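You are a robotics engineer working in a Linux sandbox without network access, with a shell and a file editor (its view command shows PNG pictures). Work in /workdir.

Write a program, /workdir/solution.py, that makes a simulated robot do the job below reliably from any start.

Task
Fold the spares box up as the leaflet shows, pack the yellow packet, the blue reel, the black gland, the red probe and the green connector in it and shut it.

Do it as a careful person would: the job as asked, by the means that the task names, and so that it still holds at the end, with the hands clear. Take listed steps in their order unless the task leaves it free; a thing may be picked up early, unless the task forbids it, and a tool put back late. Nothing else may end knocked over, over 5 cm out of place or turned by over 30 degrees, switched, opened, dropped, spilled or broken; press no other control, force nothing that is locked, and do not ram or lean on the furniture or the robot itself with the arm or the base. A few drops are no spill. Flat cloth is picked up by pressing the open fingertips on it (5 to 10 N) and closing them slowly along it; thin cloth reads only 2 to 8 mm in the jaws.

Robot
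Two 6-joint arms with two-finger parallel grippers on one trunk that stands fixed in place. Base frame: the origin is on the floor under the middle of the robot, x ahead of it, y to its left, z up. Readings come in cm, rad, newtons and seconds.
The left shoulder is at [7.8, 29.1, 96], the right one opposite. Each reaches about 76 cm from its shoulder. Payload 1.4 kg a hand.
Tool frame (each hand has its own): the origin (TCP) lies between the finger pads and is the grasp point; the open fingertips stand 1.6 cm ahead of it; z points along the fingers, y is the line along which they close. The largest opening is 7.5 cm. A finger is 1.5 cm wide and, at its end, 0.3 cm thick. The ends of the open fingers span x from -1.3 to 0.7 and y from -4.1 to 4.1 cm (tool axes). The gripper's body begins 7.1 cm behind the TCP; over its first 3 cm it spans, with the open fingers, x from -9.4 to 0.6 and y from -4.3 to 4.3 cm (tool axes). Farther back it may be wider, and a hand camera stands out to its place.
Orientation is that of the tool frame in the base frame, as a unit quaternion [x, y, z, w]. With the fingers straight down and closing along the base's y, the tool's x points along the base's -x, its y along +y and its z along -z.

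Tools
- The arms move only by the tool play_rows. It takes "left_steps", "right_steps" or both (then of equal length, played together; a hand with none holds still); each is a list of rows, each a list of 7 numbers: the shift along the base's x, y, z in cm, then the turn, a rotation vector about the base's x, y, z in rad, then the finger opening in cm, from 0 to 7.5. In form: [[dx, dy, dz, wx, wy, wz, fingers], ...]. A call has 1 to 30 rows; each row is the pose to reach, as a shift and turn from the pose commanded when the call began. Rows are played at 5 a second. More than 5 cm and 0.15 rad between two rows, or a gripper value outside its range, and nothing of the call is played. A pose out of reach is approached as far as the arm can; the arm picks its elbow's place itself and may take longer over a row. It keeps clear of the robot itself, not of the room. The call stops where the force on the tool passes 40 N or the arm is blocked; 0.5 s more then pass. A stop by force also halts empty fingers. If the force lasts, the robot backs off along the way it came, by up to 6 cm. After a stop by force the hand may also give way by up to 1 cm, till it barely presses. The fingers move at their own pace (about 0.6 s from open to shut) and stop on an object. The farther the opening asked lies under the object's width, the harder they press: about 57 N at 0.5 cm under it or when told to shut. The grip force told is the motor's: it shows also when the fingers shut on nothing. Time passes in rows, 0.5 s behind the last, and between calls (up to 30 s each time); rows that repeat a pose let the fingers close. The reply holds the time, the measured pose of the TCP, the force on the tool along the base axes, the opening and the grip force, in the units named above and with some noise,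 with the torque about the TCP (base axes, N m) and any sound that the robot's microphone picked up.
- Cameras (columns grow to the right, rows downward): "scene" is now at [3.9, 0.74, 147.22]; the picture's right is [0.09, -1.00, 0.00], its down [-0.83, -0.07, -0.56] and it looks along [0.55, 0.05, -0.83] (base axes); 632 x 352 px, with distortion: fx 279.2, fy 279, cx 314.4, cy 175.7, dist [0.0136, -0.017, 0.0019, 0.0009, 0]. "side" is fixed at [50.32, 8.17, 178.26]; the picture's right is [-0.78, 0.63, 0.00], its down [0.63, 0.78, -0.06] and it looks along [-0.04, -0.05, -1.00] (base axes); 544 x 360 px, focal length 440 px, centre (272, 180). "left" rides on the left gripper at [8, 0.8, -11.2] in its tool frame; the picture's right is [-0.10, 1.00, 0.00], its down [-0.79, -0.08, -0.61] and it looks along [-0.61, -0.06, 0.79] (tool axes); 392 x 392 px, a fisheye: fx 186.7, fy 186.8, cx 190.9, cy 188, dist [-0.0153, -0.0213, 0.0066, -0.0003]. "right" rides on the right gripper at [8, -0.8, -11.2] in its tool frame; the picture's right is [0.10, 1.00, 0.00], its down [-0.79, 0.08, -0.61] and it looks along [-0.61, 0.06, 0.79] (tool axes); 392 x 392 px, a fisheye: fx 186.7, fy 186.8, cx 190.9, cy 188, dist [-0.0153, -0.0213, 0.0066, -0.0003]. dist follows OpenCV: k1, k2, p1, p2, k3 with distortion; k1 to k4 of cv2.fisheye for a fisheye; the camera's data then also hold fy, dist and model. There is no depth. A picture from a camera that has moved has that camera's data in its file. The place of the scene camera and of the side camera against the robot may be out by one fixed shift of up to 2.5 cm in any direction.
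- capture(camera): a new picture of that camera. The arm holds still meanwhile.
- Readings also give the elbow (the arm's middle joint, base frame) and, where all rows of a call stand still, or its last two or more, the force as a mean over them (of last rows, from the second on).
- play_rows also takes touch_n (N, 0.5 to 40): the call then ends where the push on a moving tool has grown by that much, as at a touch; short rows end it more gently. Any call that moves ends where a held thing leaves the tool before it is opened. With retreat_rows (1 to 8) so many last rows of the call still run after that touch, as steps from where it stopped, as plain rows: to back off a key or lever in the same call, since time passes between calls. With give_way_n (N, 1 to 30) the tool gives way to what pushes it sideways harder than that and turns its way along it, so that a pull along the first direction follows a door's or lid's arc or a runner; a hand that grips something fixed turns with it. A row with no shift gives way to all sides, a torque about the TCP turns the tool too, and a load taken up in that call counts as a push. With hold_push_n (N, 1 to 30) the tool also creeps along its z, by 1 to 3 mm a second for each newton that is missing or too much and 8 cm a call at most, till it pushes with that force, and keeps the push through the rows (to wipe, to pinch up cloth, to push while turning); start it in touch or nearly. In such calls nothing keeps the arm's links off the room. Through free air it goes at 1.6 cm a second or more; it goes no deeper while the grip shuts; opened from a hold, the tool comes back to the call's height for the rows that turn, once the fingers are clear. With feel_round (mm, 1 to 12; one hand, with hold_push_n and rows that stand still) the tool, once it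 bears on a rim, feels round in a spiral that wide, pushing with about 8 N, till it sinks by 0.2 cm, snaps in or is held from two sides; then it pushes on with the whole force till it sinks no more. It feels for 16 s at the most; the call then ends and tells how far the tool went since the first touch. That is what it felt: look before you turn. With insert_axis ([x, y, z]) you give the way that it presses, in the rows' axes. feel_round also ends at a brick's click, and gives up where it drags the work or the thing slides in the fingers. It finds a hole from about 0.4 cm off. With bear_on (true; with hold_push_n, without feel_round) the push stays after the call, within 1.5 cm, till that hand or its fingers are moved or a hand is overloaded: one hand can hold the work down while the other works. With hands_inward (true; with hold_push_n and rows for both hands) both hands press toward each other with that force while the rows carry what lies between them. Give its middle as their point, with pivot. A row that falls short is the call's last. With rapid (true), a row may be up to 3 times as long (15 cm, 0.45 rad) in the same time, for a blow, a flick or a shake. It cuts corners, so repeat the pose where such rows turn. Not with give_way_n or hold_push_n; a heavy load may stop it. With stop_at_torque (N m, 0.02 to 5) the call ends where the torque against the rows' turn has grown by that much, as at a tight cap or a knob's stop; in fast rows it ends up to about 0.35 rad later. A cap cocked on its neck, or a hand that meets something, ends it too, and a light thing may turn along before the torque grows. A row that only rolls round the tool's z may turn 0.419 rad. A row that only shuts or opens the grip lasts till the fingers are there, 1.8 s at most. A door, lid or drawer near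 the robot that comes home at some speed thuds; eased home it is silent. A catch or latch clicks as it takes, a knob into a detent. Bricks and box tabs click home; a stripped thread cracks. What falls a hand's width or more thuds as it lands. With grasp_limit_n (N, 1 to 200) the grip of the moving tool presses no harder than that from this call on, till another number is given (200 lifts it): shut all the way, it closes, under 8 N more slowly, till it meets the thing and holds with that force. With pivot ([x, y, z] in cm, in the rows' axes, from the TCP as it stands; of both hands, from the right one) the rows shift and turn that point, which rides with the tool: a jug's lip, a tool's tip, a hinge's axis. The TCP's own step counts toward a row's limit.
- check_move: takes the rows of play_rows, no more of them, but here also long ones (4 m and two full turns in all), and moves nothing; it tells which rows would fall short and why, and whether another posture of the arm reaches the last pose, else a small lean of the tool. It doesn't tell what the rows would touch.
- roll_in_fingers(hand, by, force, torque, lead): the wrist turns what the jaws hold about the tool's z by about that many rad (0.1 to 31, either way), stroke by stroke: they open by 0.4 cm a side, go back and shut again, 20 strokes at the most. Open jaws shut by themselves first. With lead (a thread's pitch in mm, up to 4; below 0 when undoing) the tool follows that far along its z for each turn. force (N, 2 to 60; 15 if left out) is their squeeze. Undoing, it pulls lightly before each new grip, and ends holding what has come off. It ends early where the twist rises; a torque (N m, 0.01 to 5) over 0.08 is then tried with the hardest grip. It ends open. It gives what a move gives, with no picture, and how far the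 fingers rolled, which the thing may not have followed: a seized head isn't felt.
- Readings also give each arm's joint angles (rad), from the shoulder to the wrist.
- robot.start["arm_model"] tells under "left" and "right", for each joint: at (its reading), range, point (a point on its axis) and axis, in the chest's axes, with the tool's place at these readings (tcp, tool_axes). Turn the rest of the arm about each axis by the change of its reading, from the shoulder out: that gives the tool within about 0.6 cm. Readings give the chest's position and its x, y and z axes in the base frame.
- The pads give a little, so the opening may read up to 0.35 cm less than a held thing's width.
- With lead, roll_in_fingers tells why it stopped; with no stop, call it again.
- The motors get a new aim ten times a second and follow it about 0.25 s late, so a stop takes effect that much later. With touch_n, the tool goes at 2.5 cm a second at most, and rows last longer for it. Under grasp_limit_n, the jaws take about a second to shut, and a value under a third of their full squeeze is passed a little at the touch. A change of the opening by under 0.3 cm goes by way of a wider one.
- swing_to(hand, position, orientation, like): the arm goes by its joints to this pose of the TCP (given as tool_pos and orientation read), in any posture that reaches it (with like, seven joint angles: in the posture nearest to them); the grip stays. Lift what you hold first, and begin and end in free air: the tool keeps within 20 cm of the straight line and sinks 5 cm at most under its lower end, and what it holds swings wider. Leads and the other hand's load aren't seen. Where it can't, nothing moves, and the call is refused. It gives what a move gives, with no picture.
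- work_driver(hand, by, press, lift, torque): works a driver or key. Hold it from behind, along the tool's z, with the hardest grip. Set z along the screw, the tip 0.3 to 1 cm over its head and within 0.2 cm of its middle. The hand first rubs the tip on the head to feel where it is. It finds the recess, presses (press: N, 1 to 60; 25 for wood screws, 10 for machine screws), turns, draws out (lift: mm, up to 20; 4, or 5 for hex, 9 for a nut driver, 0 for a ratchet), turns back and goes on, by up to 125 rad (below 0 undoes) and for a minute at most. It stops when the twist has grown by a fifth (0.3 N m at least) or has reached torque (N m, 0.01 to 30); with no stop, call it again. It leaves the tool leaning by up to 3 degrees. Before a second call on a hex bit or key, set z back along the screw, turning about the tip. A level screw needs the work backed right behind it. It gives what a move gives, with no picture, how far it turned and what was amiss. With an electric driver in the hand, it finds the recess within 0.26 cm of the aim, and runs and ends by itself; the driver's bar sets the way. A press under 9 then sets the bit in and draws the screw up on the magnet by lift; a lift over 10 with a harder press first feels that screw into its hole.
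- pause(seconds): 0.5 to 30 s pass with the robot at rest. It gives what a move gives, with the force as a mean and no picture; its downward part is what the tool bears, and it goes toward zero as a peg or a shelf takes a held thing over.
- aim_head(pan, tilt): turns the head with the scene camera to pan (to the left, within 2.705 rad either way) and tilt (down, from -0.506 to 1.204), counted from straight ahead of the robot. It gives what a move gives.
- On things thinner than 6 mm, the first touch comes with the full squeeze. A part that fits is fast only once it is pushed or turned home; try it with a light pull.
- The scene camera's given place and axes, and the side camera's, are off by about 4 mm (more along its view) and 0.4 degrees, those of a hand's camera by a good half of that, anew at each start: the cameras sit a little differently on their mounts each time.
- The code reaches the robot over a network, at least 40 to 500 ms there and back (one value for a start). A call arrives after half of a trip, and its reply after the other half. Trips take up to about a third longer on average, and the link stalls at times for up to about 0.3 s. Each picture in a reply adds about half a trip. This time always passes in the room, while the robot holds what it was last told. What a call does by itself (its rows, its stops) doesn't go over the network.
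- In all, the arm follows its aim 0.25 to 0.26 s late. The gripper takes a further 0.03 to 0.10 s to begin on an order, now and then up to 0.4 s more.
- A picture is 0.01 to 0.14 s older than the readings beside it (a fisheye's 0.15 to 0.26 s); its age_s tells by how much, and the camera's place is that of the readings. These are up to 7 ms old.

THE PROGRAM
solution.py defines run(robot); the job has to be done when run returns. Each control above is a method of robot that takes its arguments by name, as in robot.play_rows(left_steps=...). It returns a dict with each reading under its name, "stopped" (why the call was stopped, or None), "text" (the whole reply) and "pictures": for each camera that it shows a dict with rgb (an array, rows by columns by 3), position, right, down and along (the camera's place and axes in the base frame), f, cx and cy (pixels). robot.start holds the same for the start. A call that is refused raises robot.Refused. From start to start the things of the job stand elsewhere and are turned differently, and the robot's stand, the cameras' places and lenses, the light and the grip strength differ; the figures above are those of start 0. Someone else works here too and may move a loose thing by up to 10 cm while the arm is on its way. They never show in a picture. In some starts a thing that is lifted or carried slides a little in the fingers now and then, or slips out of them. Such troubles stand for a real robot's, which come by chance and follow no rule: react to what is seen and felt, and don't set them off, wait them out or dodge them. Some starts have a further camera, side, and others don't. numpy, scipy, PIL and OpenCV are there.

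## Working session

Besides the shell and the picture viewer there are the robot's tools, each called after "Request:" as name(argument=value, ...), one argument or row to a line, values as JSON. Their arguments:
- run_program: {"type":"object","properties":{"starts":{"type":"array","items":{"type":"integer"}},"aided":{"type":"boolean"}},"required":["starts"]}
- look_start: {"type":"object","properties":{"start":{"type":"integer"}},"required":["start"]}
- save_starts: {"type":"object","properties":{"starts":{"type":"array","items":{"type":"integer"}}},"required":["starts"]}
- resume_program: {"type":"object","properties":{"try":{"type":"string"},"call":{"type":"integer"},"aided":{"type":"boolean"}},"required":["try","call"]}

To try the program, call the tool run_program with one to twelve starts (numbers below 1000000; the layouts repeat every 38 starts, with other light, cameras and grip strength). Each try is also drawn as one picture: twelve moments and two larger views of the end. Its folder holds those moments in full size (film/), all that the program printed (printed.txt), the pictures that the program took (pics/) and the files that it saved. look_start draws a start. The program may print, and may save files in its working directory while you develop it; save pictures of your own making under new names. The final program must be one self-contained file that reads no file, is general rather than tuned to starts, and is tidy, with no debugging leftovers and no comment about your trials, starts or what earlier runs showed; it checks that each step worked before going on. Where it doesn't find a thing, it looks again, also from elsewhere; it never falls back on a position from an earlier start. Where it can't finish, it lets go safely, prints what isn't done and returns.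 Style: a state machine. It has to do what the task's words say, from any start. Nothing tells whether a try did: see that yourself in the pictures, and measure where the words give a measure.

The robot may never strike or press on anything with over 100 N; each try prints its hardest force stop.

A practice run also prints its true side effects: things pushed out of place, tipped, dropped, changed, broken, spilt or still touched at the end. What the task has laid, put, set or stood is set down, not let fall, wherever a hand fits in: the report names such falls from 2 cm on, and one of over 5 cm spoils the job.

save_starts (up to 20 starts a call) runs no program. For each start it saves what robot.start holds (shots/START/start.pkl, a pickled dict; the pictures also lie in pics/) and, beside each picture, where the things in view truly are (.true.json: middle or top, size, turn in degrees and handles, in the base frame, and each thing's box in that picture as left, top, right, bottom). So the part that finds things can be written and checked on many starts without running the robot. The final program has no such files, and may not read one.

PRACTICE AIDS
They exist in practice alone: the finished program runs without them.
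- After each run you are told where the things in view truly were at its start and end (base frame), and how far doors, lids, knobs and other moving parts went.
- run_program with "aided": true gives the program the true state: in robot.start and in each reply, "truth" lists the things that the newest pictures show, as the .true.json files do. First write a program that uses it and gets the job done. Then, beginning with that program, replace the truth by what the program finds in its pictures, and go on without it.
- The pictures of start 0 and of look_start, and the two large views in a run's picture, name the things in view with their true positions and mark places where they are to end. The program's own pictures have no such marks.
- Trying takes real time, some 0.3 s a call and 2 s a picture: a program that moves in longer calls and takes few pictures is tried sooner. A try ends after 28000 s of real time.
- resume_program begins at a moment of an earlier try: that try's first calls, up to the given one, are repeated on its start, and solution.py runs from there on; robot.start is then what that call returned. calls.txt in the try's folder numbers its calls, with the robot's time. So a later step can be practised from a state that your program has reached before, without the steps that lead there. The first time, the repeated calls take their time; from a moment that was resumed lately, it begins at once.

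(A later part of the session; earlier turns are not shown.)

```bash
cd /workdir && cat p/7_hands*.py
```

```text
# ------------------------------------------------------------------ handling

def along_panels(*steps, outside=0.0):
    """The point reached from the back wall's hinge by steps of (fold, length), then that far outside the last panel."""
    point, slope = vec(0, 7.15, CARD / 2), 0
    for fold, length in steps:
        slope += fold
        point = point + length * vec(0, cosd(slope), sind(slope))
    return point + outside * vec(0, sind(slope), -cosd(slope))


WALL = 86       # the back wall's angle while the wings hook on the ears
# The lid's way up: the back wall's angle, the lid's, how far from the lid's hinge it is pushed and how hard.
SWING = ((25, 8, 12, 1), (38, 12, 12, 1), (50, 15, 12, 1), (65, 22, 10, 1.5), (78, 30, 8, 2), (85, 40, 6.3, 2.5),
         (87, 50, 6, 3), (WALL, 57, 6, 3))
# The tilts and forces with which the hand tries, in turn, to get a flat panel's edge off the table.
STROKES = ((-3.3, 20.5), (-3.3, 19), (-4.3, 19), (-2.8, 21.5), (-3.8, 17))


class Hands:
    """What the hands do to the box and the parts. Points and directions are in the box frame."""

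    def __init__(self, bench):
        self.bench, self.rig = bench, bench.rig
        self.sense = bench.sense
        self.front_arm, self.lid_arm = self.rig.arms[::int(self.sense)]

    @property
    def box(self):
        return self.bench.box

    def own_end(self, arm):
        return -Y if arm is self.front_arm else Y

    def inward(self, arm, tilt):
        """Fingers closing across the box and the hand leaning toward its own end, away from the other hand."""
        return facing(-bearing(self.own_end(arm)), tilt)

    def hold_down(self, arm, y, tilt=30):
        arm.press(self.box.way((0, y, CARD), self.inward(arm, tilt), 0, -20 * Z, vec(0.6, 0, TIP[2])))

    def drag(self, goal):
        """Slides the box to the goal under the fingertips of both hands."""
        boxes = [self.box.changed(blend(self.box.pose, goal, share)) for share in np.linspace(0, 1, 5)]
        angles, paths = self.box.angles, {}
        front_spots = (-3,) if max(angles.values()) > 60 else (-10, -4) if angles['wall top'] > 5 else (-15, -10, -4)
        for arm, spots in ((self.front_arm, front_spots), (self.lid_arm, (22, 17))):
            def plan(y, tilt):
                points = [apply(box.pose, (0, y, CARD)) for box in boxes]
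                R = facing(bearing(points[2] - arm.chain.shoulder), tilt)
                push = 8 * (0.55 * unit(points[-1] - points[0]) - Z)
                return [Way.to(points[0], R, 0, -8 * Z), *(Way.to(point, R, 0, push) for point in points[1:])]

            paths[arm] = arm.plan(plan, [(y, tilt) for tilt in (10, 20, 30, 40) for y in spots], 2)
            arm.travel(paths[arm][0].moved(6 * Z))
        self.rig.move({arm: [path[0].moved(Z)] for arm, path in paths.items()})
        self.rig.move({arm: [path[0].moved(-0.5 * Z), path[0]] for arm, path in paths.items()}, 0.5, grasp_limit_n=200)
        self.bench.box = boxes[2]
        self.rig.move(paths, 1.2, hold=1)
        ends = {arm: path[-1] for arm, path in paths.items()}
        for _ in range(3):
            lags = {arm: (path[-1].point - apply(arm.pose(path[-1].push), TIP)) * (1, 1, 0) for arm, path in paths.items()}
            if max(map(norm, lags.values())) < 0.3:
                break
            ends = {arm: replace(end, pose=pose(None, np.clip(lags[arm], -1, 1)) @ end.pose) for arm, end in ends.items()}
            self.rig.move({arm: [end] for arm, end in ends.items()}, 0.6, hold=1)
        self.rig.move({arm: [Way(arm.pose()).moved(Z * z) for z in (0, 0.6, 1.5, 6)] for arm in paths})
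        self.bench.box = boxes[-1]

    def pinch_up(self, arm, name, start, attempt):
        """Starts a crease: one fingertip holds the card down inside it while the other lifts the panel by its edge."""
        panel, flat, top = PANELS[name], start < (8 if name == 'wall top' else 13), 39 if name == 'wall top' else 48
        out, length = vec(*panel.out), panel.length
        edge = length * cosd(max(0, start - 6))
        inside = 1.4 if name == 'wall top' else 0.8 if flat else 1.5
        wide, (level, force) = min(WIDE, inside + edge + 0.75), STROKES[attempt % len(STROKES)]
        if not flat:
            level, force = -1.5, min(force, 19)

        def poser(sign, lean, along):
            def way(tilt, gap, force=0, x=0, z=0, order=None):
                R = tool_axes(out * sind(tilt) - Z * cosd(tilt), sign * out) @ turn(Y, lean * max(tilt, 0) / top)
                point = panel.hinge + out * (x - inside) + np.cross(Z, out) * along + Z * (z + CARD / 2)
                inner_tip = vec(TIP[0] - 0.55 * np.sign(lean), -sign * (gap / 2 + 0.15), TIP[2])
                return self.box.way(point, R, gap if order is None else order, -force * Z, inner_tip)
            return way

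        def plan(*option):
            way = poser(*option)
            return [way(0, 7, z=6), way(level, 7, force), way(25, 5, 16), way(top, 4, 12), way(top, 4, z=2)]

        shifts = (0, -1.5, 1.5) if 'wing' in name else (0, -2, 2, -4, 4)
        options = sorted(product((1, -1), (0, -10, 10, -20, 20), shifts), key=lambda o: abs(o[1]) + 1.7 * abs(o[2]))
        way = poser(*arm.choose(plan, options, 2)[0])
        arm.travel(way(level, wide, z=6))
        arm.go(way(level, wide, z=3.2))
        arm.settle(way(level, wide, z=0.9))
        landing = way(level, wide, z=-0.6)
        arm.go(landing, step=0.5, hold=1)
        error = (apply(arm.pose(-3 * Z), landing.at) - way(level, wide).point) @ self.box.pose[:3, :3]
        way = partial(way, x=error @ out, z=error[2] - 0.12 * flat)
        arm.go(way(level, wide, force), step=0.6)

        def span(tilt, fold, inside=inside):
            if fold > 90 + tilt:
                return inside * sind(fold) / sind(fold - tilt)
            return inside * cosd(tilt) + length * cosd(fold - tilt) - 0.15

        shut = inside + length - 1.2 if flat else 0
        arm.go(way(level, span(level, start), force, order=shut), hold=3, grasp_limit_n=7)
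        if flat:
            tilts = (*np.arange(level + 0.3, 0, 0.32), 0, 1, 2, 3.5)
            arm.go(*(way(tilt, span(0, 0) - 0.15, force, order=shut) for tilt in tilts))
        gap = arm.gap
        if name == 'wall top' and flat and gap < length + 0.35:
            # The inner fingertip has slid up to the crease: going on would bend the inner wall's crease instead.
            return arm.go(way(3.5, gap, 3, order=gap + 0.5), way(3.5, wide, z=0.5), way(3.5, wide, z=7))
        arm.go(way(3.5 * flat, gap, force, order=shut), grasp_limit_n=11)
        inside_now = max(0, gap + 0.15 - length * cosd(start))
        ahead = bearing((inside_now + length * cosd(start), length * sind(start))) - level
        ways = []
        for tilt in np.linspace(3.5, top, 9)[1:]:
            fold = tilt + ahead + np.degrees(np.arcsin(min(1, inside_now * sind(tilt + ahead) / length)))
            ways.append(way(tilt, span(tilt, fold, inside_now), np.interp(tilt, (10, 50), (force, 11.5)), order=0.8 * shut))
        arm.go(*ways[:-1], arm.eased(ways[-1]), step=4, hold=1)
        gap, arm.trim = arm.gap, np.zeros(6)
        tip = apply(arm.pose(), way(top, gap).at) - way(top, gap, x=0).point
        way, wide = partial(way, x=tip @ self.box.pose[:3, :3] @ out), min(WIDE, max(gap + 1, 3 + inside))
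        arm.go(way(top, gap, 3, order=gap + 0.5), way(top, wide, z=0.5), way(top / 2, wide, z=2.7), way(top / 2, wide, z=7))

    def bear_on(self, panel, hinge, fold, R, moment):
        """The waypoint at which the shut fingers bear on a panel's outside, folded that far, with that moment in N cm."""
        out, bite = vec(*panel.out), 1.7 if 'wing' in panel.name else 1.3     # how far the tips reach past its edge
        radial, normal = out * cosd(fold) + Z * sind(fold), Z * cosd(fold) - out * sind(fold)
        edge, corners = hinge + radial * panel.length, FINGERS[FINGERS[:, 2] > -bite - 0.15] @ R.T
        if fold > 90:
            point = edge - radial * bite - normal * ((corners @ normal).max() + CARD / 2)
            return self.box.way(point, R, 0, normal * moment / (panel.length - bite))
        depth = min(bite, edge[2] - 0.45)
        corners = corners[corners[:, 2] <= depth + 0.1]
        point = edge - Z * depth + out * (((corners - Z * depth) @ normal).max() + CARD / 2) / sind(fold)
        slope = min(90 - fold, 30)
        lever = (panel.length - 1.3 * (fold / 90) ** 4) * sind(fold + slope)
        return self.box.way(point, R, 0, (Z * sind(slope) - out * cosd(slope)) * moment / lever)

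    def push_over(self, arm, name, top, moment, force=0):
        """Folds a started panel to that angle, from where it springs back. Beyond 135 degrees it is pressed down."""
        panel, start = PANELS[name], max(15, self.box.angles[name])
        out = vec(*panel.out)
        away = self.own_end(arm) * abs(out[0]) + self.sense * X * abs(out[1])
        hinge = panel.hinge + away * (3 if 'side' in name else 0.5)
        outward, aside = np.array([out, self.own_end(arm)]) @ self.box.pose[:3, :3].T
        steep = min(top, 135)

        def turned(tilt, lean, roll):
            R = tool_axes(-Z - out * np.tan(np.radians(tilt)) - away * np.tan(np.radians(lean)), np.cross(out, Z))
            return R @ turn(Z, roll)

        def plan(*option):
            at = partial(self.bear_on, panel, hinge, R=turned(*option))
            ways = [at(fold, moment=moment * min((fold - start + 5) / 55, 0.5 + fold / 260))
                    for fold in np.linspace(start, steep, 10)]
            down = force * unit(at(145 if 'wing' in name else top, moment=1).push)
            ways += [replace(at(135 + (top - 135) * share, moment=0), push=ways[9].push * (1 - share) + down * share)
                     for share in (0.5, 1) if force]
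            back = [at(steep, moment=0.6 * moment)]
            back += [at(fold, moment=0).moved(0.3 * Z) for fold in np.linspace(steep, 0.57 * top - 3, 4)[1:]]
            return [ways[0].moved(1.5 * outward + Z * z) for z in (8, 0.7, 0)] + ways + back + [back[-1].moved(5 * Z + outward + 3 * aside)]

        if out[0]:
            options = sorted(product((0, 10, -10), (18, 28, 8), range(-150, 181, 30)),
                             key=lambda o: abs(abs(o[2]) - 90) / 30 + abs(o[0] - 4) / 10 + abs(o[1] - 20) / 12)
        else:
            options = product((25, 12, 0), (0, 15, 30), (90, -90))
        options = [option for option in options if (FINGERS[:32] @ turned(*option).T @ -out).max() < 1.25]
        ways = [arm.eased(way) for way in arm.plan(plan, options, 0.9)]
        arm.travel(ways[0])
        arm.settle(ways[1])
        arm.go(*ways[2:-5], step=1, hold=2)
        if force:
            self.rig.pause(8)
        else:
            arm.settle(ways[-6], 0.1)
        arm.trim = np.zeros(6)
        arm.go(*ways[-5:], step=1.5)

    def fold_ear(self, arm, name):
        """Swings an ear in with the fingertips and then squeezes it against its side."""
        sx, sy = np.sign(PANELS[name].hinge[:2])
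        out, start = sx * X, min(self.box.angles[name], 60)
        outer = -np.sign(self.inward(arm, 0)[:, 1] @ out)

        def turned(lean, tilt, roll):
            R = turn(np.cross(out, Z), -tilt) @ self.inward(arm, lean)
            return R @ turn(Z, roll * np.sign(-R[:, 1] @ out))

        def overhang(option):
            return (FINGERS[:72] @ turned(*option[:3]).T @ -out).max()

        def plan(lean, tilt, roll, last_tilt):
            def swing(fold, radius, off, gap=0, push=1.5, up=0):
                share = np.clip((fold - 35) / 55, 0, 1)
                radial, normal = vec(-sx * sind(fold), sy * cosd(fold), 0), vec(sx * cosd(fold), sy * sind(fold), 0)
                return self.box.way(vec(9.15 * sx, 6.83 * sy, 1.2 + share + up) + radial * radius + normal * off,
                                    turned(lean, tilt + (last_tilt - tilt) * share, roll * (1 - share)), gap,
                                    -normal * push, TIP + Y * outer * gap / 2)

            def astride(gap, y, x=0, up=0):
                return self.box.way((sx * (9.45 - gap / 2 - x), sy * y, 2.2 + up), turned(lean, last_tilt, 0), gap)

            return [swing(start, 4.7, 2.4, 0, 0, 5.5), swing(start, 4.7, 2.4, 0, 0),
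                    *(swing(fold, np.interp(fold, (0, 50), (4.8, 4.4)), 0.7) for fold in np.linspace(start, max(start, 50), 5)),
                    swing(70, 4.2, 0.8, 3), swing(90, 4.1, 1, 5.7), swing(110, 4.1, 0.8, 5.3), swing(130, 4, 0.6, 3.9),
                    astride(2.6, 3.8), astride(0.9, 3.5),
                    astride(0.9, 3.5, 0.6), astride(2.2, 3.8, 0.7), astride(3.3, 4.8, 0.7), astride(3.8, 6.2, 0.7),
                    astride(3.8, 7.5, 0.6), astride(3.8, 8.8, 0.3), astride(3.8, 9, 0, 4.5)]

        options = [option for option in product((30, 22), (20, 12, 5, -3), (0, 30, 60, 90), (0, -8, 8))
                   if overhang(option) < 0.8 and (option[0] == 30 or option[1] == 20)]
        options.sort(key=lambda option: max(overhang(option), 0.62) + option[2] / 3000 + abs(option[3]) / 100)
        ways = arm.plan(plan, options, 1.2)
        arm.travel(ways[0])
        arm.settle(ways[1])
        arm.go(*ways[2:13], step=1.3, hold=6, ramp=True, grasp_limit_n=25)
        arm.go(*ways[13:], step=1.5, ramp=True)

    def at_front(self, y, z, tilt=0, gap=0, push=(0, 0, 0), x=4):
        """A waypoint of the inner fingertip at the front wall, the hand leaning toward the robot."""
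        R = tool_axes(Y * sind(tilt) - Z * cosd(tilt), -self.sense * Y) @ turn(Y, -25)
        return self.box.way((x * self.sense, y, z), R, gap, push, TIP - Y * self.sense * (gap / 2 + 0.15))

    def fingertips(self, arm):
        return apply(inverse(self.box.pose) @ arm.pose(), TIP)

    def work_front(self, way, **options):
        """A move at the front wall. A stop ends only this move: letting go would make the wall spring open."""
        try:
            self.front_arm.follow(self.front_arm.eased(way), **options)
        except Stopped:
            self.lid_arm.follow(self.lid_arm.pressing, step=1)

    def roll_front(self):
        """Raises the front wall and rolls the inner wall over the ears, ending with both between the pads."""
        arm, way = self.front_arm, self.at_front
        # A wall that has sprung back half rolled no longer draws itself upright: the outer finger has to push it.
        again = self.box.angles['front wall'] > 20
        if again:
            arm.travel(way(-12, 11, 42, 5))
            ways = [way(-12, 6.3, 42, 5), way(-7.5, 6.3, 42, 5, (0, 1, -1)), way(-3.7, 6.2, 39, 4.8, (0, 3.5, -3))]
        else:
            arm.travel(way(-20, 6, 35))
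            arm.go(way(-19.5, 0.7, 35), step=1.5, hold=1)
            ways = [way(-16.5, 0.7, 35)]
            ways += [way(-7.15 - reach * cosd(fold), 0.14 + reach * sind(fold), 35, gap, vec(0, sind(fold), cosd(fold)) * 1.5)
                     for fold, reach, gap in ((15, 8.8, 0), (30, 8.6, 0), (45, 8.5, 0), (60, 8.5, 1.5), (75, 8.6, 2.5), (90, 8.6, 3.5))]
            ways += [way(-5.4, 8.3, 35, 4.9, (0, 1.8, -0.7)), way(-4.3, 7.5, 35, 5.3, (0, 2.2, -2.5)),
                     way(-3.5, 6.4, 35, 4.85, (0, 2.8, -4.5))]
        ways += [way(y, z, tilt, gap, (0, inward, -down)) for y, z, tilt, gap, inward, down in
                 ((-3.45, 5.4, 33, 4.5, 3.2, 6), (-3.45, 4.5, 26, 4.3, 3, 7), (-3.55, 3.55, 17, 3.95, 1.5, 7))]
        arm.follow(*ways, step=1.2, ramp=True, hold=1, grasp_limit_n=200)
        self.note('rolled')
        for inward, down in ((0, 8), (3, 12), (-3, 12), (4, 16), (-5, 16), (4, 17.5), (-5, 17.5)):
            if self.fingertips(arm)[2] < 2:
                break
            self.work_front(way(-3.6, 2.4, 8, 3.75, (0, inward, -down)), step=1, hold=1)
            if self.fingertips(arm)[2] < 2.8:
                break
        self.note(f'down {inward} {down}')
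        self.work_front(way(-4.7, 1.6, -2, 2.6, -3.5 * Z), step=1.2, ramp=True)

    def straddle_front(self):
        """Lowers the open fingers over a front wall that stands rolled over."""
        way = self.at_front(-4.7, 1.6, -2, 3.4)
        self.front_arm.travel(way.moved(8 * Z))
        self.front_arm.settle(way.moved(5 * Z))
        self.front_arm.go(way, step=1.2, grasp_limit_n=200)

    def lock_front(self):
        """Squeezes the inner wall's foot up to the slots and eases off, so that the tabs drop into them; lets go."""
        arm, way = self.front_arm, self.at_front
        for slack in (0.05, 0.12, 0.02, 0.08):
            if self.rig.clicks >= 2 or arm.gap > 4.3:
                break
            for tilt, gap in ((-8, 1.7), (0, 1.1)):
                self.work_front(replace(way(-6.05, 1.15, tilt, gap), gap=0), step=0.5, hold=4)
            self.note('squeezed')
            if (width := arm.gap + slack) > 1.3:
                break
            self.work_front(way(-6.25, 1.15, 0, width), hold=4)
            self.note(f'relaxed {slack}')
            self.work_front(way(-6.25, 1.15, 0, width, -9 * Z), step=0.7, hold=2)
            self.note('eased')
            self.work_front(way(-5.6, 1.3, -4, 2.2), step=1, hold=1)
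        for x, z in ((4, 2), (4, 2), (4.3, 2.6), (7, 9)):
            arm.follow(way(-3.5, z, 0, 6.5, x=x), step=2)
        self.note('let go')

    def press_wall_top(self):
        """Drives the inner wall's tabs home from above."""
        self.front_arm.press(self.at_front(-6.45, 5.55, 5, push=-25 * Z, x=0))
        self.front_arm.rise()

    def behind(self, point, tilt, push=(0, 0, 0), gap=0):
        """A waypoint of the lid hand's leading fingertip, the hand leaning away from the box."""
        R = tool_axes(-Y * sind(tilt) - Z * cosd(tilt), -self.sense * Y) @ turn(Y, -18)
        return self.box.way(point, R, gap, push, TIP + Y * self.sense * (gap / 2 + 0.15))

    def lift_lid(self):
        """Takes the flap between the pads and lifts the lid by it, so that it springs back clear of the table."""
        arm, angles = self.lid_arm, self.box.angles

        def way(wall, lid, gap=0.0, along=1.7, force=0.0):
            flap = angles['flap'] - wall / 8
            R = self.behind(np.zeros(3), 90 - wall - lid - flap).pose[:3, :3]
            push = self.box.pose[:3, :3] @ vec(0, -sind(wall + lid), cosd(wall + lid)) * force
            return Way.to(apply(self.box.pose, along_panels((wall, 5.12), (lid, 13.3), (flap, along))), R, gap, push)

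        start = max(0, angles['back wall']), max(0, angles['lid'])
        arm.travel(way(*start, 3.2, 8))
        arm.settle(way(*start, 3.2, 5.5))
        arm.go(way(*start, 3.2), step=1.2, hold=1)
        arm.grip(0, hold=4, grasp_limit_n=20)
        folds = [fold for fold in ((10, 4), (22, 9), (35, 14), (48, 20)) if sum(fold) > sum(start)]
        arm.follow(*(way(*fold, force=1.5) for fold in folds), step=1.5, hold=8)
        arm.follow(way(35, 14, force=1), way(22, 8), step=1.5)
        arm.go(way(20, 7, 3.2), way(20, 7, 3.2, 8), step=1.5)

    def on_lid(self, wall, lid, along, force):
        """The waypoint at which the lid hand bears on the lid's outside, that far from its hinge."""
        slope = wall + lid
        point = along_panels((wall, 5.12), (lid, along), outside=np.interp(slope, (30, 70), (0.8, 0.2)))
        return self.behind(point, np.interp(slope, (30, 90, 150), (48, 42, 32)), force * vec(0, -sind(slope), cosd(slope)))

    def astride_lid(self, lid, moment=0.0, backing=0.0, along=6.0):
        """The waypoint at which one fingertip holds the lid at that angle, against its crease and that moment in N cm,
        while the other one backs the upright wall with that force."""
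        moment += np.clip(0.5 * (lid - self.box.angles['lid']), 0, 0.26 * lid)
        tip = along_panels((WALL, 5.12), (lid, along), outside=0.2)
        spread = tip - along_panels((WALL, 4.75 - along / 10), outside=0.2)
        push = max(0.3, moment / along) * vec(0, -sind(WALL + lid), cosd(WALL + lid)) - backing * Y
        return replace(self.behind(tip, 180 - bearing(spread[1:]), push, norm(spread) - 0.15), at=TIP)

    def on_flap(self, lid, flap, along, force, off=0.0):
        """The waypoint at which the front hand bears on the flap's outside while the back wall stands."""
        slope = WALL + lid + flap
        _, y, z = along_panels((WALL, 5.12), (lid, 13.3), (flap, along), outside=0.2 + off)
        return self.at_front(y, z, 42, 0, force * vec(0, -sind(slope), cosd(slope)), x=0)

    def swing_lid(self, folds):
        """Sets the lid hand behind the lid and pushes it up through these stations of on_lid."""
        pusher, back = self.lid_arm, self.box.pose[:3, 1]
        wall, lid = self.box.angles['back wall'], self.box.angles['lid']
        start = self.on_lid(wall, lid, folds[0][2], 0)
        pusher.travel(start.moved(5 * back + 6 * Z))
        pusher.follow(start.moved(4 * back), start, *(self.on_lid(*fold) for fold in folds if sum(fold[:2]) > wall + lid),
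                      step=1.5, grasp_limit_n=200)

    def raise_lid(self):
        """Stands the back wall and the lid up, and lets them spring back."""
        self.swing_lid(SWING[:5])
        self.rig.pause(3)
        last = self.on_lid(30, 6, 12, 0)
        self.lid_arm.go(self.on_lid(65, 22, 10, 1), self.on_lid(48, 14, 12, 0), last, last.moved(4 * self.box.pose[:3, 1]),
                        last.moved(5 * self.box.pose[:3, 1] + 6 * Z), step=2)

    def lower_lid(self):
        """Swings the lid over until the wings are in and the flap hangs before the front wall, and holds it there."""
        holder, pusher, rest = self.front_arm, self.lid_arm, self.box.angles['lid']
        holder.press(self.at_front(-6.3, 5.45, 50, push=(0, 1, -9), x=0))
        # A lid that has been down before is slack: only a push next to its hinge stands the back wall up.
        folds = SWING if rest < 28 else [(wall, min(rest + wall / 7, 64), 1.6, wall / 18) for wall in (55, 70, 80, WALL)]
        self.swing_lid(folds)
        _, lid, along, force = folds[-1]
        tip, normal = along_panels((WALL, 5.12), (lid, along), outside=0.2), vec(0, -sind(WALL + lid), cosd(WALL + lid))
        pusher.follow(self.behind(tip, 177 - WALL - lid, force * normal, along + 1.4),
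                      self.astride_lid(lid, backing=1.5, along=along), self.astride_lid(58, backing=2), step=0.7, ramp=True)
        self.note('astride')
        holder.trim, holder.pressing = np.zeros(6), None
        holder.follow(*(self.at_front(y, z, 50, x=0) for y, z in ((-6.3, 5.9), (-7.5, 6.5), (-11.5, 8), (-12, 14))), step=1.5)
        pusher.settle(self.astride_lid(62, backing=1), 0.06)

    def tuck_flap(self):
        """Bends the flap in over the front wall while the lid comes down, and presses the lid home."""
        tucker, pusher, rest = self.front_arm, self.lid_arm, self.box.angles['flap']
        tucker.go(self.on_flap(62, rest, 3.0, 0, off=3))
        tucker.settle(self.on_flap(62, rest, 3.0, 0, off=1.5))
        self.note('ready')

        def both(lid, flap, along, extra=0.0):
            force = 0.36 * (flap - rest + 3) / along
            return {tucker: self.on_flap(lid, flap, along, force),
                    pusher: self.astride_lid(lid, extra - force * (along + 13.3 * cosd(flap)), -force * sind(WALL + lid + flap))}

        def play(*steps):
            self.rig.move({arm: [both(*step)[arm] for step in steps] for arm in (tucker, pusher)}, 0.6, hold=1)

        play(*((62, flap, np.interp(flap, (50, 105), (3.1, 2.8))) for flap in np.linspace(rest, 102, 7)))
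        self.note('swept')
        self.rig.settle(both(63, 104, 2.8), 0.08)
        self.note('settled')
        play((68, 104, 2.8), (73, 103, 2.8))
        self.note('above')
        play((77, 101, 2.7, 5), (81, 98, 2.1, 20))
        self.note('entered')
        tucker.trim = np.zeros(6)
        self.rig.move({tucker: [self.at_front(y, z, 42, x=0) for y, z in ((-6.3, 6.4), (-8, 7.2), (-11, 10))],
                       pusher: [self.astride_lid(85, 25, 3)]}, 0.7)
        self.note('released')
        pusher.trim = np.zeros(6)
        pusher.follow(self.astride_lid(95, 60, 4), step=0.5, hold=4)
        self.note('home')
        pusher.leave(0.3 * Z + 0.6 * self.box.pose[:3, 1], 2 * Z + self.box.pose[:3, 1], 8 * Z + 2 * self.box.pose[:3, 1])

    def press_lid(self):
        """Presses a lid that is nearly shut home, next to the flap."""
        self.front_arm.press(self.box.way((0, -3.5, 5), self.inward(self.front_arm, 20), 0, -10 * Z))
        self.rig.pause(10)
        self.front_arm.rise()

    def note(self, tag):
        pass

    @staticmethod
    def grasp(part, place, heading, tilt):
        """The waypoints from which a part is looked at and at which the open fingers stand round it.
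        The heading is counted from its length."""
        width = part.size[0] if part.round else abs(cosd(heading)) * part.size[1] + abs(sind(heading)) * part.size[0]
        R, slant = place[:3, :3] @ facing(heading, tilt), 0.6 * abs(sind(tilt))
        way = Way.to(apply(place, Z * (0.4 + slant)) + R[:, 2] * slant, R, min(WIDE, width + 2.2))
        return [way.moved(5 * Z - 6 * R[:, 2], WIDE), way]

    def draw_closer(self, arm, part):
        """Slides a part that lies too far off for any grip toward the arm, under the fingertips."""
        place = self.bench.places[part]
        away = unit((place[:3, 3] - arm.chain.shoulder) * (1, 1, 0))

        def plan(tilt, roll):
            start = Way.to(apply(place, 1.7 * Z), facing(bearing(away), tilt) @ turn(Z, roll), 0, -4 * Z)
            return [start.moved(4 * Z), start, replace(start.moved(-9 * away), push=-4 * Z - 2 * away)]

        above, start, end = arm.plan(plan, product((45, 52, 58, 64), (0, 90, -90)), 0.7)
        arm.travel(above)
        arm.settle(start.moved(1.5 * Z), 0.06)
        arm.go(start, end, step=0.7, hold=2)
        arm.leave(0.8 * Z, 5 * Z)

    def pick(self, arm, part, grip):
        """Looks at a part from close by and takes it up. Tells whether it is in the fingers."""
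        for _ in range(2):
            expected = self.bench.places[part]
            above, way = self.grasp(part, expected, *grip)
            arm.travel(above)
            arm.go(above, hold=1)
            if not self.bench.locate(part, arm):
                return False
            above, way = self.grasp(part, self.bench.places[part], *grip)
            if arm.margin([above, way]) < 0:
                return False
            if norm(self.bench.places[part][:3, 3] - expected[:3, 3]) < 3:
                break
        arm.settle(way.moved(3 * Z))
        arm.go(way, step=1.2)
        arm.grip(0, hold=4, grasp_limit_n=30)
        if arm.gap < 0.7 * part.size[1]:
            arm.grip(way.gap, hold=2)
            arm.go(way.moved(8 * Z), step=2)
            return False
        arm.load = way
        return self.carry(arm, partial(arm.go, way.moved(3 * Z, 0), step=1.5))

    @staticmethod
    def carry(arm, move):
        """Makes a move with a part, going on if it only shifts in the fingers. Tells whether it is still held."""
        for _ in range(4):
            if arm.gap < 0.6 or move() is None:
                break
            arm.grip(0, hold=3)
        if arm.gap < 0.6:
            arm.load = None
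        return arm.load is not None

    def put(self, arm, way):
        """Carries the part just above what is in its path and sets it down. Tells whether it was held till then."""
        surface, path = self.box.surface(), np.linspace(apply(arm.pose(), TIP), way.point, 20)
        height = surface[cdist(surface[:, :2], path[:, :2]).min(1) < 9, 2].max(initial=TABLE + 2) + 2.5
        moves = (partial(arm.travel, way.moved(Z * (height - way.point[2]), 0), height),
                 partial(arm.settle, way.moved(2.6 * Z, 0)), partial(arm.go, way.moved(-0.1 * Z, 0), step=0.8, hold=1))
        if not all(self.carry(arm, move) for move in moves):
            return False
        gap, arm.load = arm.gap + 1, None
        arm.grip(gap, hold=2)
        arm.go(way.moved(Z * 3, gap), way.moved(Z * 8, gap), step=2)
        return True
```

```bash
cd /workdir && cat p/8_job*.py; cat build.sh mk.sh x3.py
```

```text
# ------------------------------------------------------------------ the job

class State(Enum):
    SURVEY = 'finding the box and the parts'
    CLEAR = 'making room for the box'
    SIDES = 'folding up the sides'
    EARS = 'folding in the ears'
    FRONT = 'rolling over the front wall'
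    WINGS = 'folding in the wings and the flap'
    LID = 'raising the lid'
    PACK = 'packing the parts'
    SHUT = 'shutting the box'
    DONE = 'done'
    RECOVER = 'backing off'
    GIVE_UP = 'giving up'


# The angles at which the hinges should come to rest while the box stands open.
OPEN = ({name: 86 if 'side' in name else 101 if 'wing' in name else 92 for name in HINGES} |
        {'front wall': 90, 'wall top': 84, 'inner wall': 96, 'back wall': 38, 'lid': 10, 'flap': 60})
# Where the box is best worked on: x, y, its turn, and how far its middle keeps from the leaflet and the table's edge.
STANDS = {'far side': (38.5, 5, 8, 19.5, 6), 'near edge': (38.5, 5, 8, 15.5, 10.3), 'near side': (38.5, 5, 8, 15.5, 6),
          'square': (40, 0, 0, 16.5, 6), 'front': (40, 0, 0, 14.5, 6), 'lid': (40, 0, 0, 15, 10)}
# Spots round the flat blank that the fingers need as well.
FINGER_ROOM = np.vstack([lattice((-5, 0, 5), (-21,), (0,)), lattice((-15.8, 15.8), (-5, -2, 2, 5), (0,)),
                         lattice((-14.3, 14.3), (18, 21, 23), (0,)), lattice((-3, 0, 3), (31.8,), (0,))])


def wished(*names):
    return {name: OPEN[name] for name in names}


def corners(part, place):
    half = vec(*part.size) / 2
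    return apply(place, part.body * (1, 1, 0) if part.round else lattice((-half[0], 0, half[0]), (-half[1], half[1]), (0,)))


class Job:
    """A state machine. Each state's handler does one thing, looks at the result and names the next state."""

    def __init__(self, robot):
        self.rig = Rig(robot)
        self.bench = Bench(self.rig)
        self.hands = None
        self.tries = Counter()
        self.unpacked = list(PARTS)
        self.grips = {part: [] for part in PARTS}   # the grips tried on each part where it lies now
        self.state = self.step = State.SURVEY   # the step is the last state that was part of the job proper
        self.trouble = None

    def run(self):
        while self.state is not State.DONE:
            if self.state not in (State.RECOVER, State.GIVE_UP):
                self.step = self.state
            try:
                self.state = getattr(self, self.state.name.lower())()
            except Stopped:
                self.state = State.RECOVER
            except Stuck as trouble:
                self.state, self.trouble = State.GIVE_UP, trouble

    def may(self, what, limit):
        """Counts a try and tells whether it is within the limit."""
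        self.tries[what] += 1
        return self.tries[what] <= limit

    def must(self, what, limit):
        if not self.may(what, limit):
            raise Stuck(f'{what} failed')

    @property
    def angles(self):
        return self.bench.box.angles

    @property
    def lid_slope(self):
        return self.angles['back wall'] + self.angles['lid']

    def free_hands(self):
        """Lifts both hands off the work and sets down what they carry where it came from."""
        self.tries['blocked'] += 1
        arms, again = self.rig.arms[::(-1) ** self.tries['blocked']], self.tries['blocked'] > 1
        if not again and (holder := next((arm for arm in arms if arm.pressing), None)):
            # The box has to be held down while the other hand comes off it.
            arms = holder.other, holder
            holder.follow(holder.pressing, step=1)
        for arm in arms:
            if not arm.load and not arm.pressing:
                arm.grip(WIDE if self.step in (State.EARS, State.FRONT) else min(WIDE, arm.gap + 1.5), hold=2)
            arm.rise(4 * again * unit((arm.chain.shoulder - arm.reading()[:3, 3]) * (1, 1, 0)))
        for arm in self.rig.arms:
            if arm.load:
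                self.hands.put(arm, arm.load)

    def recover(self):
        """Frees the hands after a move was cut short, and looks at what has come of it."""
        self.must('backing off', 40)
        self.free_hands()
        if self.step is not State.SURVEY:
            self.bench.look()
        self.tries['blocked'] = 0
        return self.step

    def give_up(self):
        steps = list(State)
        undone = [state.value for state in steps[steps.index(self.step):steps.index(State.DONE)]]
        print(f'Stopped because {self.trouble}. Not done: {", ".join(undone)}.')
        if self.unpacked:
            print(f'Not packed: {", ".join(part.name for part in self.unpacked)}.')
        for _ in range(3):
            with suppress(Stopped):
                self.free_hands()
                self.bench.overview()
                break
        return State.DONE

    def survey(self):
        bench = self.bench
        self.must('the calibration', 4)
        if not bench.calibrate(bench.find_blank()):
            return State.SURVEY
        self.hands = Hands(bench)
        bench.map_table(bench.overview())
        bench.find_parts(PARTS)
        bench.map_table(bench.overview())
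        return State.CLEAR

    def work_pose(self, stand):
        bench, sense = self.bench, self.hands.sense
        x, y, yaw, behind, before = STANDS[stand]
        return table_pose(max(min(x, bench.leaflet - behind), bench.front_edge + before),
                          min(y * sense, bench.left_edge - 29 + 9 * sense), 90 + (90 + yaw) * sense)

    def bring(self, stand, crease=(0, 0, 0)):
        """Drags the box to a stand. A crease that is to be pressed on has to end over the table, or the box would tip."""
        goal = self.work_pose(stand)
        for attempt in range(7):
            change = difference(self.bench.box.pose, goal)
            near = abs(change[0]) < 1.6 and abs(change[1]) < 2.5 and abs(change[5]) < 0.07
            borne = apply(self.bench.box.pose, crease)[0] > self.bench.front_edge + 0.5
            if borne and (near or attempt >= 3):
                return
            if near:
                goal = pose(None, 0.4 * X) @ goal
            with self.bench.working({}):
                self.hands.drag(goal)
        raise Stuck('the box does not stay on the table')

    def arms_for(self, part):
        return sorted(self.rig.arms, key=lambda arm: norm(self.bench.places[part][:3, 3] - arm.chain.shoulder))

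    def untried(self, part, grips):
        return [grip for grip in grips if grip not in self.grips[part]]

    def free_spots(self, part, arm, busy, relay):
        """Spots on the table for a part, the best first: clear of the busy points, uncrowded and in easy reach.
        A relay spot lies between the two arms, on the blank too while that is flat."""
        spots, room = PLAN[::3, ::3].reshape(-1, 3), self.bench.room[::3, ::3].ravel()
        others = [self.bench.places[other][:3, 3] for other in self.unpacked if other is not part]
        room = np.minimum(room, cdist(spots, np.reshape(others, (-1, 3))).min(1, initial=99) - 3.5)
        distance = norm((spots - arm.chain.shoulder)[:, :2])
        leeway = np.full(len(spots), 99) if relay and self.step is State.CLEAR else busy.query(spots[:, :2])[0]
        leeway = leeway - part.size[0] / 2
        cost = (np.maximum(0, 4 - leeway) + 1.5 * np.maximum(0, 6 - room) + 0.3 * np.maximum(0, np.abs(distance - 38) - 10) +
                0.05 * norm(spots - (vec(40, 0, TABLE) if relay else self.bench.places[part][:3, 3])) * (1 + 5 * relay))
        usable = (room > 3.5) & (leeway > 1.7) & (distance < 56)
        return spots[usable][np.argsort(cost[usable])[:120]]

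    def set_aside(self, part, busy):
        """Moves a part to a free spot from which it can be packed, or else to where the other hand can take it on."""
        bench, hands, place = self.bench, self.hands, self.bench.places[part]
        around, grips = {'obstacles': bench.box.surface()}, {}
        headings = [heading for heading in range(0, 360, 15) if part.size[0] < 6 or abs(sind(heading)) < 0.8]
        options = sorted(self.untried(part, product(headings, (10, 25, -8, -22, 38, -32, 45, 50))),
                         key=lambda o: abs(o[1] - 8) + (not part.round) * (45 * abs(sind(2 * o[0])) + 20 * abs(sind(o[0]))))
        for arm in self.arms_for(part):
            grips[arm] = arm.choose(partial(hands.grasp, part, place), options, 1, **around)
        for relay, (arm, (grip, margin)) in product((False, True), grips.items()):
            spots, taker = self.free_spots(part, arm, busy, relay), arm.other if relay else arm
            for spot, skew in product(spots[:len(spots) * (margin > 0.1)], (0, 35, -35, 70, -70, 100, -100)):
                goal = table_pose(*spot[:2], bearing(spot - arm.chain.shoulder) - grip[0] + skew)
                goal[2, 3] += CARD * (norm(around['obstacles'] - spot).min() < 2)
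                ways = hands.grasp(part, goal, *grip)
                if arm.margin(ways, **around) > min(margin, 1.2) - 0.1 and self.can_take(taker, part, goal, relay):
                    self.grips[part].append(grip)
                    if hands.pick(arm, part, grip) and hands.put(arm, ways[1]):
                        bench.places[part], self.grips[part] = goal, []
                    bench.find_parts(self.unpacked)
                    return
        arm = self.arms_for(part)[0]
        if not 62 < norm((place[:3, 3] - arm.chain.shoulder)[:2]) < 78:
            raise Stuck(f'the {part.name} is out of reach')
        hands.draw_closer(arm, part)
        bench.find_parts(self.unpacked)

    def can_take(self, arm, part, place, only_take):
        if only_take:
            return any(arm.margin(self.hands.grasp(part, place, heading, 25)) > 1.5 for heading in (0, 180))
        return self.packing(arm, part, place, 1.4) is not None

    def packing(self, arm, part, place, needed):
        """The grip with which the arm can take a part from that place to its slot, and its pose there; or None."""
        hands = self.hands
        box = self.bench.box if self.step is State.PACK else Box(self.work_pose('lid'), OPEN)
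        slot = apply(box.pose, (part.slot[0] * hands.sense, part.slot[1], CARD))
        azimuth = bearing(-hands.own_end(arm) if part.round else -hands.sense * X)

        def goal(heading):
            return pose(box.pose[:3, :3] @ turn(Z, azimuth - heading), slot)

        def plan(*grip):
            return hands.grasp(part, place, *grip) + hands.grasp(part, goal(grip[0]), *grip)

        options = [(heading, tilt) for tilt in (18, 8, 28, 36) for heading in range(0, 360, 45 if part.round else 180)]
        grip, margin = arm.choose(plan, self.untried(part, options), 1.4, obstacles=box.surface())
        return (grip, goal(grip[0])) if margin >= needed else None

    def clear(self):
        """Sets aside each part that lies where the box will go, or that could not be packed from where it lies."""
        bench = self.bench
        blank = Box(np.eye(4)).surface()
        goals = [self.work_pose(stand) for stand in STANDS]
        path = [blend(bench.box.pose, goal, share) for goal in goals[:2] for share in np.linspace(0, 1, 6)]
        busy = cKDTree(np.vstack([apply(T, blank) for T in path + goals] + [apply(T, FINGER_ROOM) for T in goals])[:, :2])
        for part in PARTS:
            place = bench.places[part]
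            in_the_way = busy.query(corners(part, place)[:, :2])[0].min() < 1.1
            if in_the_way or not any(self.packing(arm, part, place, 1) for arm in self.arms_for(part)):
                if self.may(f'setting aside the {part.name}', 5):
                    self.set_aside(part, busy)
                    return State.CLEAR
        bench.look()
        return State.SIDES

    def start_crease(self, arm, name, stand, enough):
        """Gives a panel that lies too flat for a finger one more stroke. Tells whether it needed one."""
        angle, pushes = max(0, self.angles[name]), self.tries[f'folding the {name}']
        if angle > enough + 5 * pushes or angle > 15 and self.tries[f'deepening the {name}'] > 1 + pushes:
            return False
        self.tries[f'deepening the {name}'] += angle > 15
        self.must(f'creasing the {name}', 25)
        self.bring(stand, PANELS[name].hinge)
        with self.bench.working({name: 13 if name == 'wall top' else angle + 18}):
            self.hands.pinch_up(arm, name, angle, self.tries[f'creasing the {name}'] - 1)
        return True

    def sides(self):
        hands, names = self.hands, ('left side', 'right side')[::int(self.hands.sense)]
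        creases = zip(('wall top', *names), ('far side', 'far side', 'near edge'), (10.5, 20, 26))
        if any(self.start_crease(hands.front_arm, *crease) for crease in creases):
            return State.SIDES
        for name, arm, stand in zip(names, (hands.front_arm, hands.lid_arm), ('far side', 'near side')):
            if self.angles[name] < 81 and self.may(f'folding the {name}', 3 if self.angles[name] > 76 else 5):
                self.bring(stand)
                with self.bench.working(wished(name) | {ear: -10 for ear in HINGES if PANELS[ear].parent == name}):
                    hands.hold_down(arm.other, 9.5 * hands.own_end(arm.other)[1])
                    hands.push_over(arm, name, 152, 15.5, 14 + 1.3 * self.tries[f'folding the {name}'])
                    arm.other.rise()
                return State.SIDES
            if self.angles[name] < 70:
                raise Stuck(f'the {name} does not stay up')
        return State.EARS

    def ears(self):
        hands = self.hands
        for end, arm, y in (('back', hands.lid_arm, -10.5), ('front', hands.front_arm, 4.5)):
            names = [name for name in (f'left {end} ear', f'right {end} ear') if self.angles[name] < 76]
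            if names:
                self.must(f'folding in the {end} ears', 4)
                self.bring('square')
                with self.bench.working(wished('left side', 'right side', *names) | {'wall top': 13}):
                    if end == 'front' and self.angles['wall top'] > 24 - 7 * (self.tries['folding in the front ears'] > 1):
                        hands.hold_down(arm, -15)
                        arm.rise()
                    hands.hold_down(arm.other, y)
                    for name in names:
                        hands.fold_ear(arm, name)
                    arm.other.rise()
                return State.EARS
        return State.FRONT

    def front(self):
        """The wall is locked once both tabs have been heard to click home."""
        hands, locked = self.hands, wished('front wall', 'wall top', 'inner wall')
        standing = self.angles['front wall'] > 78 and self.angles['wall top'] + self.angles['inner wall'] > 160
        if not standing:
            self.must('rolling over the front wall', 7)
            self.rig.clicks = 0
        elif self.rig.clicks >= 2 or not self.may('driving the tabs home', 7):
            return State.WINGS
        elif self.tries['driving the tabs home'] % 2:
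            with self.bench.working(locked):
                hands.press_wall_top()
            return State.FRONT
        self.bring('front')
        with self.bench.working(locked):
            hands.hold_down(hands.lid_arm, 4.5)
            if standing:
                hands.straddle_front()
            else:
                hands.roll_front()
            hands.lock_front()
            hands.lid_arm.rise()
        return State.FRONT

    def wings(self):
        if self.angles['front wall'] < 70:
            return State.FRONT
        hands, names = self.hands, (*('left wing', 'right wing')[::int(self.hands.sense)], 'flap')
        creases = zip(names, ('square', 'lid', 'square'), (21, 28, 20))
        if any(self.start_crease(hands.lid_arm, *crease) for crease in creases):
            return State.WINGS
        for name in names:
            # The wings have to drop into the box freely; the flap keeps its spring, which holds the lid shut.
            if self.angles[name] < (45 if name == 'flap' else 85):
                self.must(f'folding the {name}', 8)
                self.bring('square')
                with self.bench.working(wished(name)):
                    if name == 'flap':
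                        hands.hold_down(hands.front_arm, 14.5)
                        hands.push_over(hands.lid_arm, name, 97 + 7 * self.tries['folding the flap'], 20)
                    else:
                        hands.hold_down(hands.front_arm, 9, 22)
                        hands.push_over(hands.lid_arm, name, 165, (16, 18, 13)[(self.tries[f'folding the {name}'] - 1) % 3], 12)
                    hands.front_arm.rise()
                return State.WINGS
        return State.LID

    def lid(self):
        hands = self.hands
        if self.angles['front wall'] < 70:
            return State.FRONT
        if self.lid_slope > (36 if self.tries['raising the lid'] < 4 else 20):
            return State.PACK
        self.must('raising the lid', 7)
        if self.lid_slope < 6:
            self.bring('lid')
        self.rig.headroom = TABLE + 20
        low = self.lid_slope < 16
        with self.bench.working({'back wall': 20, 'lid': 5, 'flap': self.angles['flap']} if low else wished('back wall', 'lid')):
            hands.hold_down(hands.front_arm, -1, 38)
            if low:
                hands.lift_lid()
            else:
                hands.raise_lid()
            hands.front_arm.rise()
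        return State.LID

    def inside(self, part, slack):
        """Whether a part lies in the box and, but for that slack, out of the way of the wings and the flap."""
        x, y, _ = apply(inverse(self.bench.box.pose), corners(part, self.bench.places[part])).T
        return np.abs(x).max() < 7.8 + slack and -5.3 - slack < y.min() and y.max() < 7 + slack

    def pack(self):
        if not self.unpacked:
            return State.SHUT
        bench, hands, part = self.bench, self.hands, self.unpacked[0]
        self.must(f'packing the {part.name}', 7)
        for arm in self.arms_for(part):
            if plan := self.packing(arm, part, bench.places[part], 0.5):
                grip, goal = plan
                above, way = hands.grasp(part, goal, *grip)
                self.grips[part].append(grip)
                with bench.working({}):
                    laid = hands.pick(arm, part, grip) and hands.put(arm, way)
                    if laid:
                        bench.places[part], self.grips[part] = goal, []
                        arm.go(replace(above, gap=None), above, hold=2)
                        bench.locate(part, arm)
                if not laid:
                    bench.find_parts(self.unpacked)
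                if self.inside(part, 0 if self.tries[f'packing the {part.name}'] < 3 else 2):
                    self.unpacked.remove(part)
                return State.PACK
        if self.inside(part, 2):
            self.unpacked.remove(part)
        else:
            self.set_aside(part, cKDTree(bench.box.surface()[:, :2]))
        return State.PACK

    def shut(self):
        shut = {'back wall': 88, 'lid': 93, 'flap': 86}
        if self.angles['front wall'] < 70:
            raise Stuck('the front wall has come open')
        if self.lid_slope <= 20:
            return State.LID
        if self.lid_slope > 163 and self.angles['flap'] > 70:
            if self.lid_slope > (176 if self.may('pressing the lid', 2) else 171):
                return State.DONE
            self.must('shutting the lid', 6)
            with self.bench.working(shut):
                self.hands.press_lid()
            return State.SHUT
        self.must('shutting the lid', 6)
        self.rig.headroom = TABLE + 22
        with self.bench.working(shut):
            self.hands.lower_lid()
            self.hands.tuck_flap()
            self.rig.pause(5)
        return State.SHUT


def run(robot):
    Job(robot).run()
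#!/bin/sh
cd /workdir/p && cat 1_geo.py 2_arm.py 3_box.py 4_see.py 45_parts.py 5_cal.py 6_bench.py 7_hands.py 8_job.py > /workdir/src/final.py
#!/bin/sh
# mk.sh NAME [extra.py]: snapshot the sources and write a dev solution.py
cd /workdir && ./build.sh && mkdir -p snap/$1 && cp src/final.py snap/$1/ && sed "s#/workdir/src#/workdir/snap/$1#" src/devjob.py > snap/$1/devjob.py
{ echo "import sys; sys.path.insert(0,'/workdir/snap/$1')"; echo "from devjob import *"; [ -n "$2" ] && cat $2; echo "def run(robot): main(robot)"; } > solution.py
D.cache=True
F=('front wall','wall top','inner wall','left side','right side','left front ear','right front ear')
def note(s,tag):
    if tag.split()[0] in ('rolled','down','squeezed','relaxed','pressed','eased','let'): snap(tag+' '+str(s.fingertips(s.front_arm)),F,cams=(None,))
Hands.note=note
```

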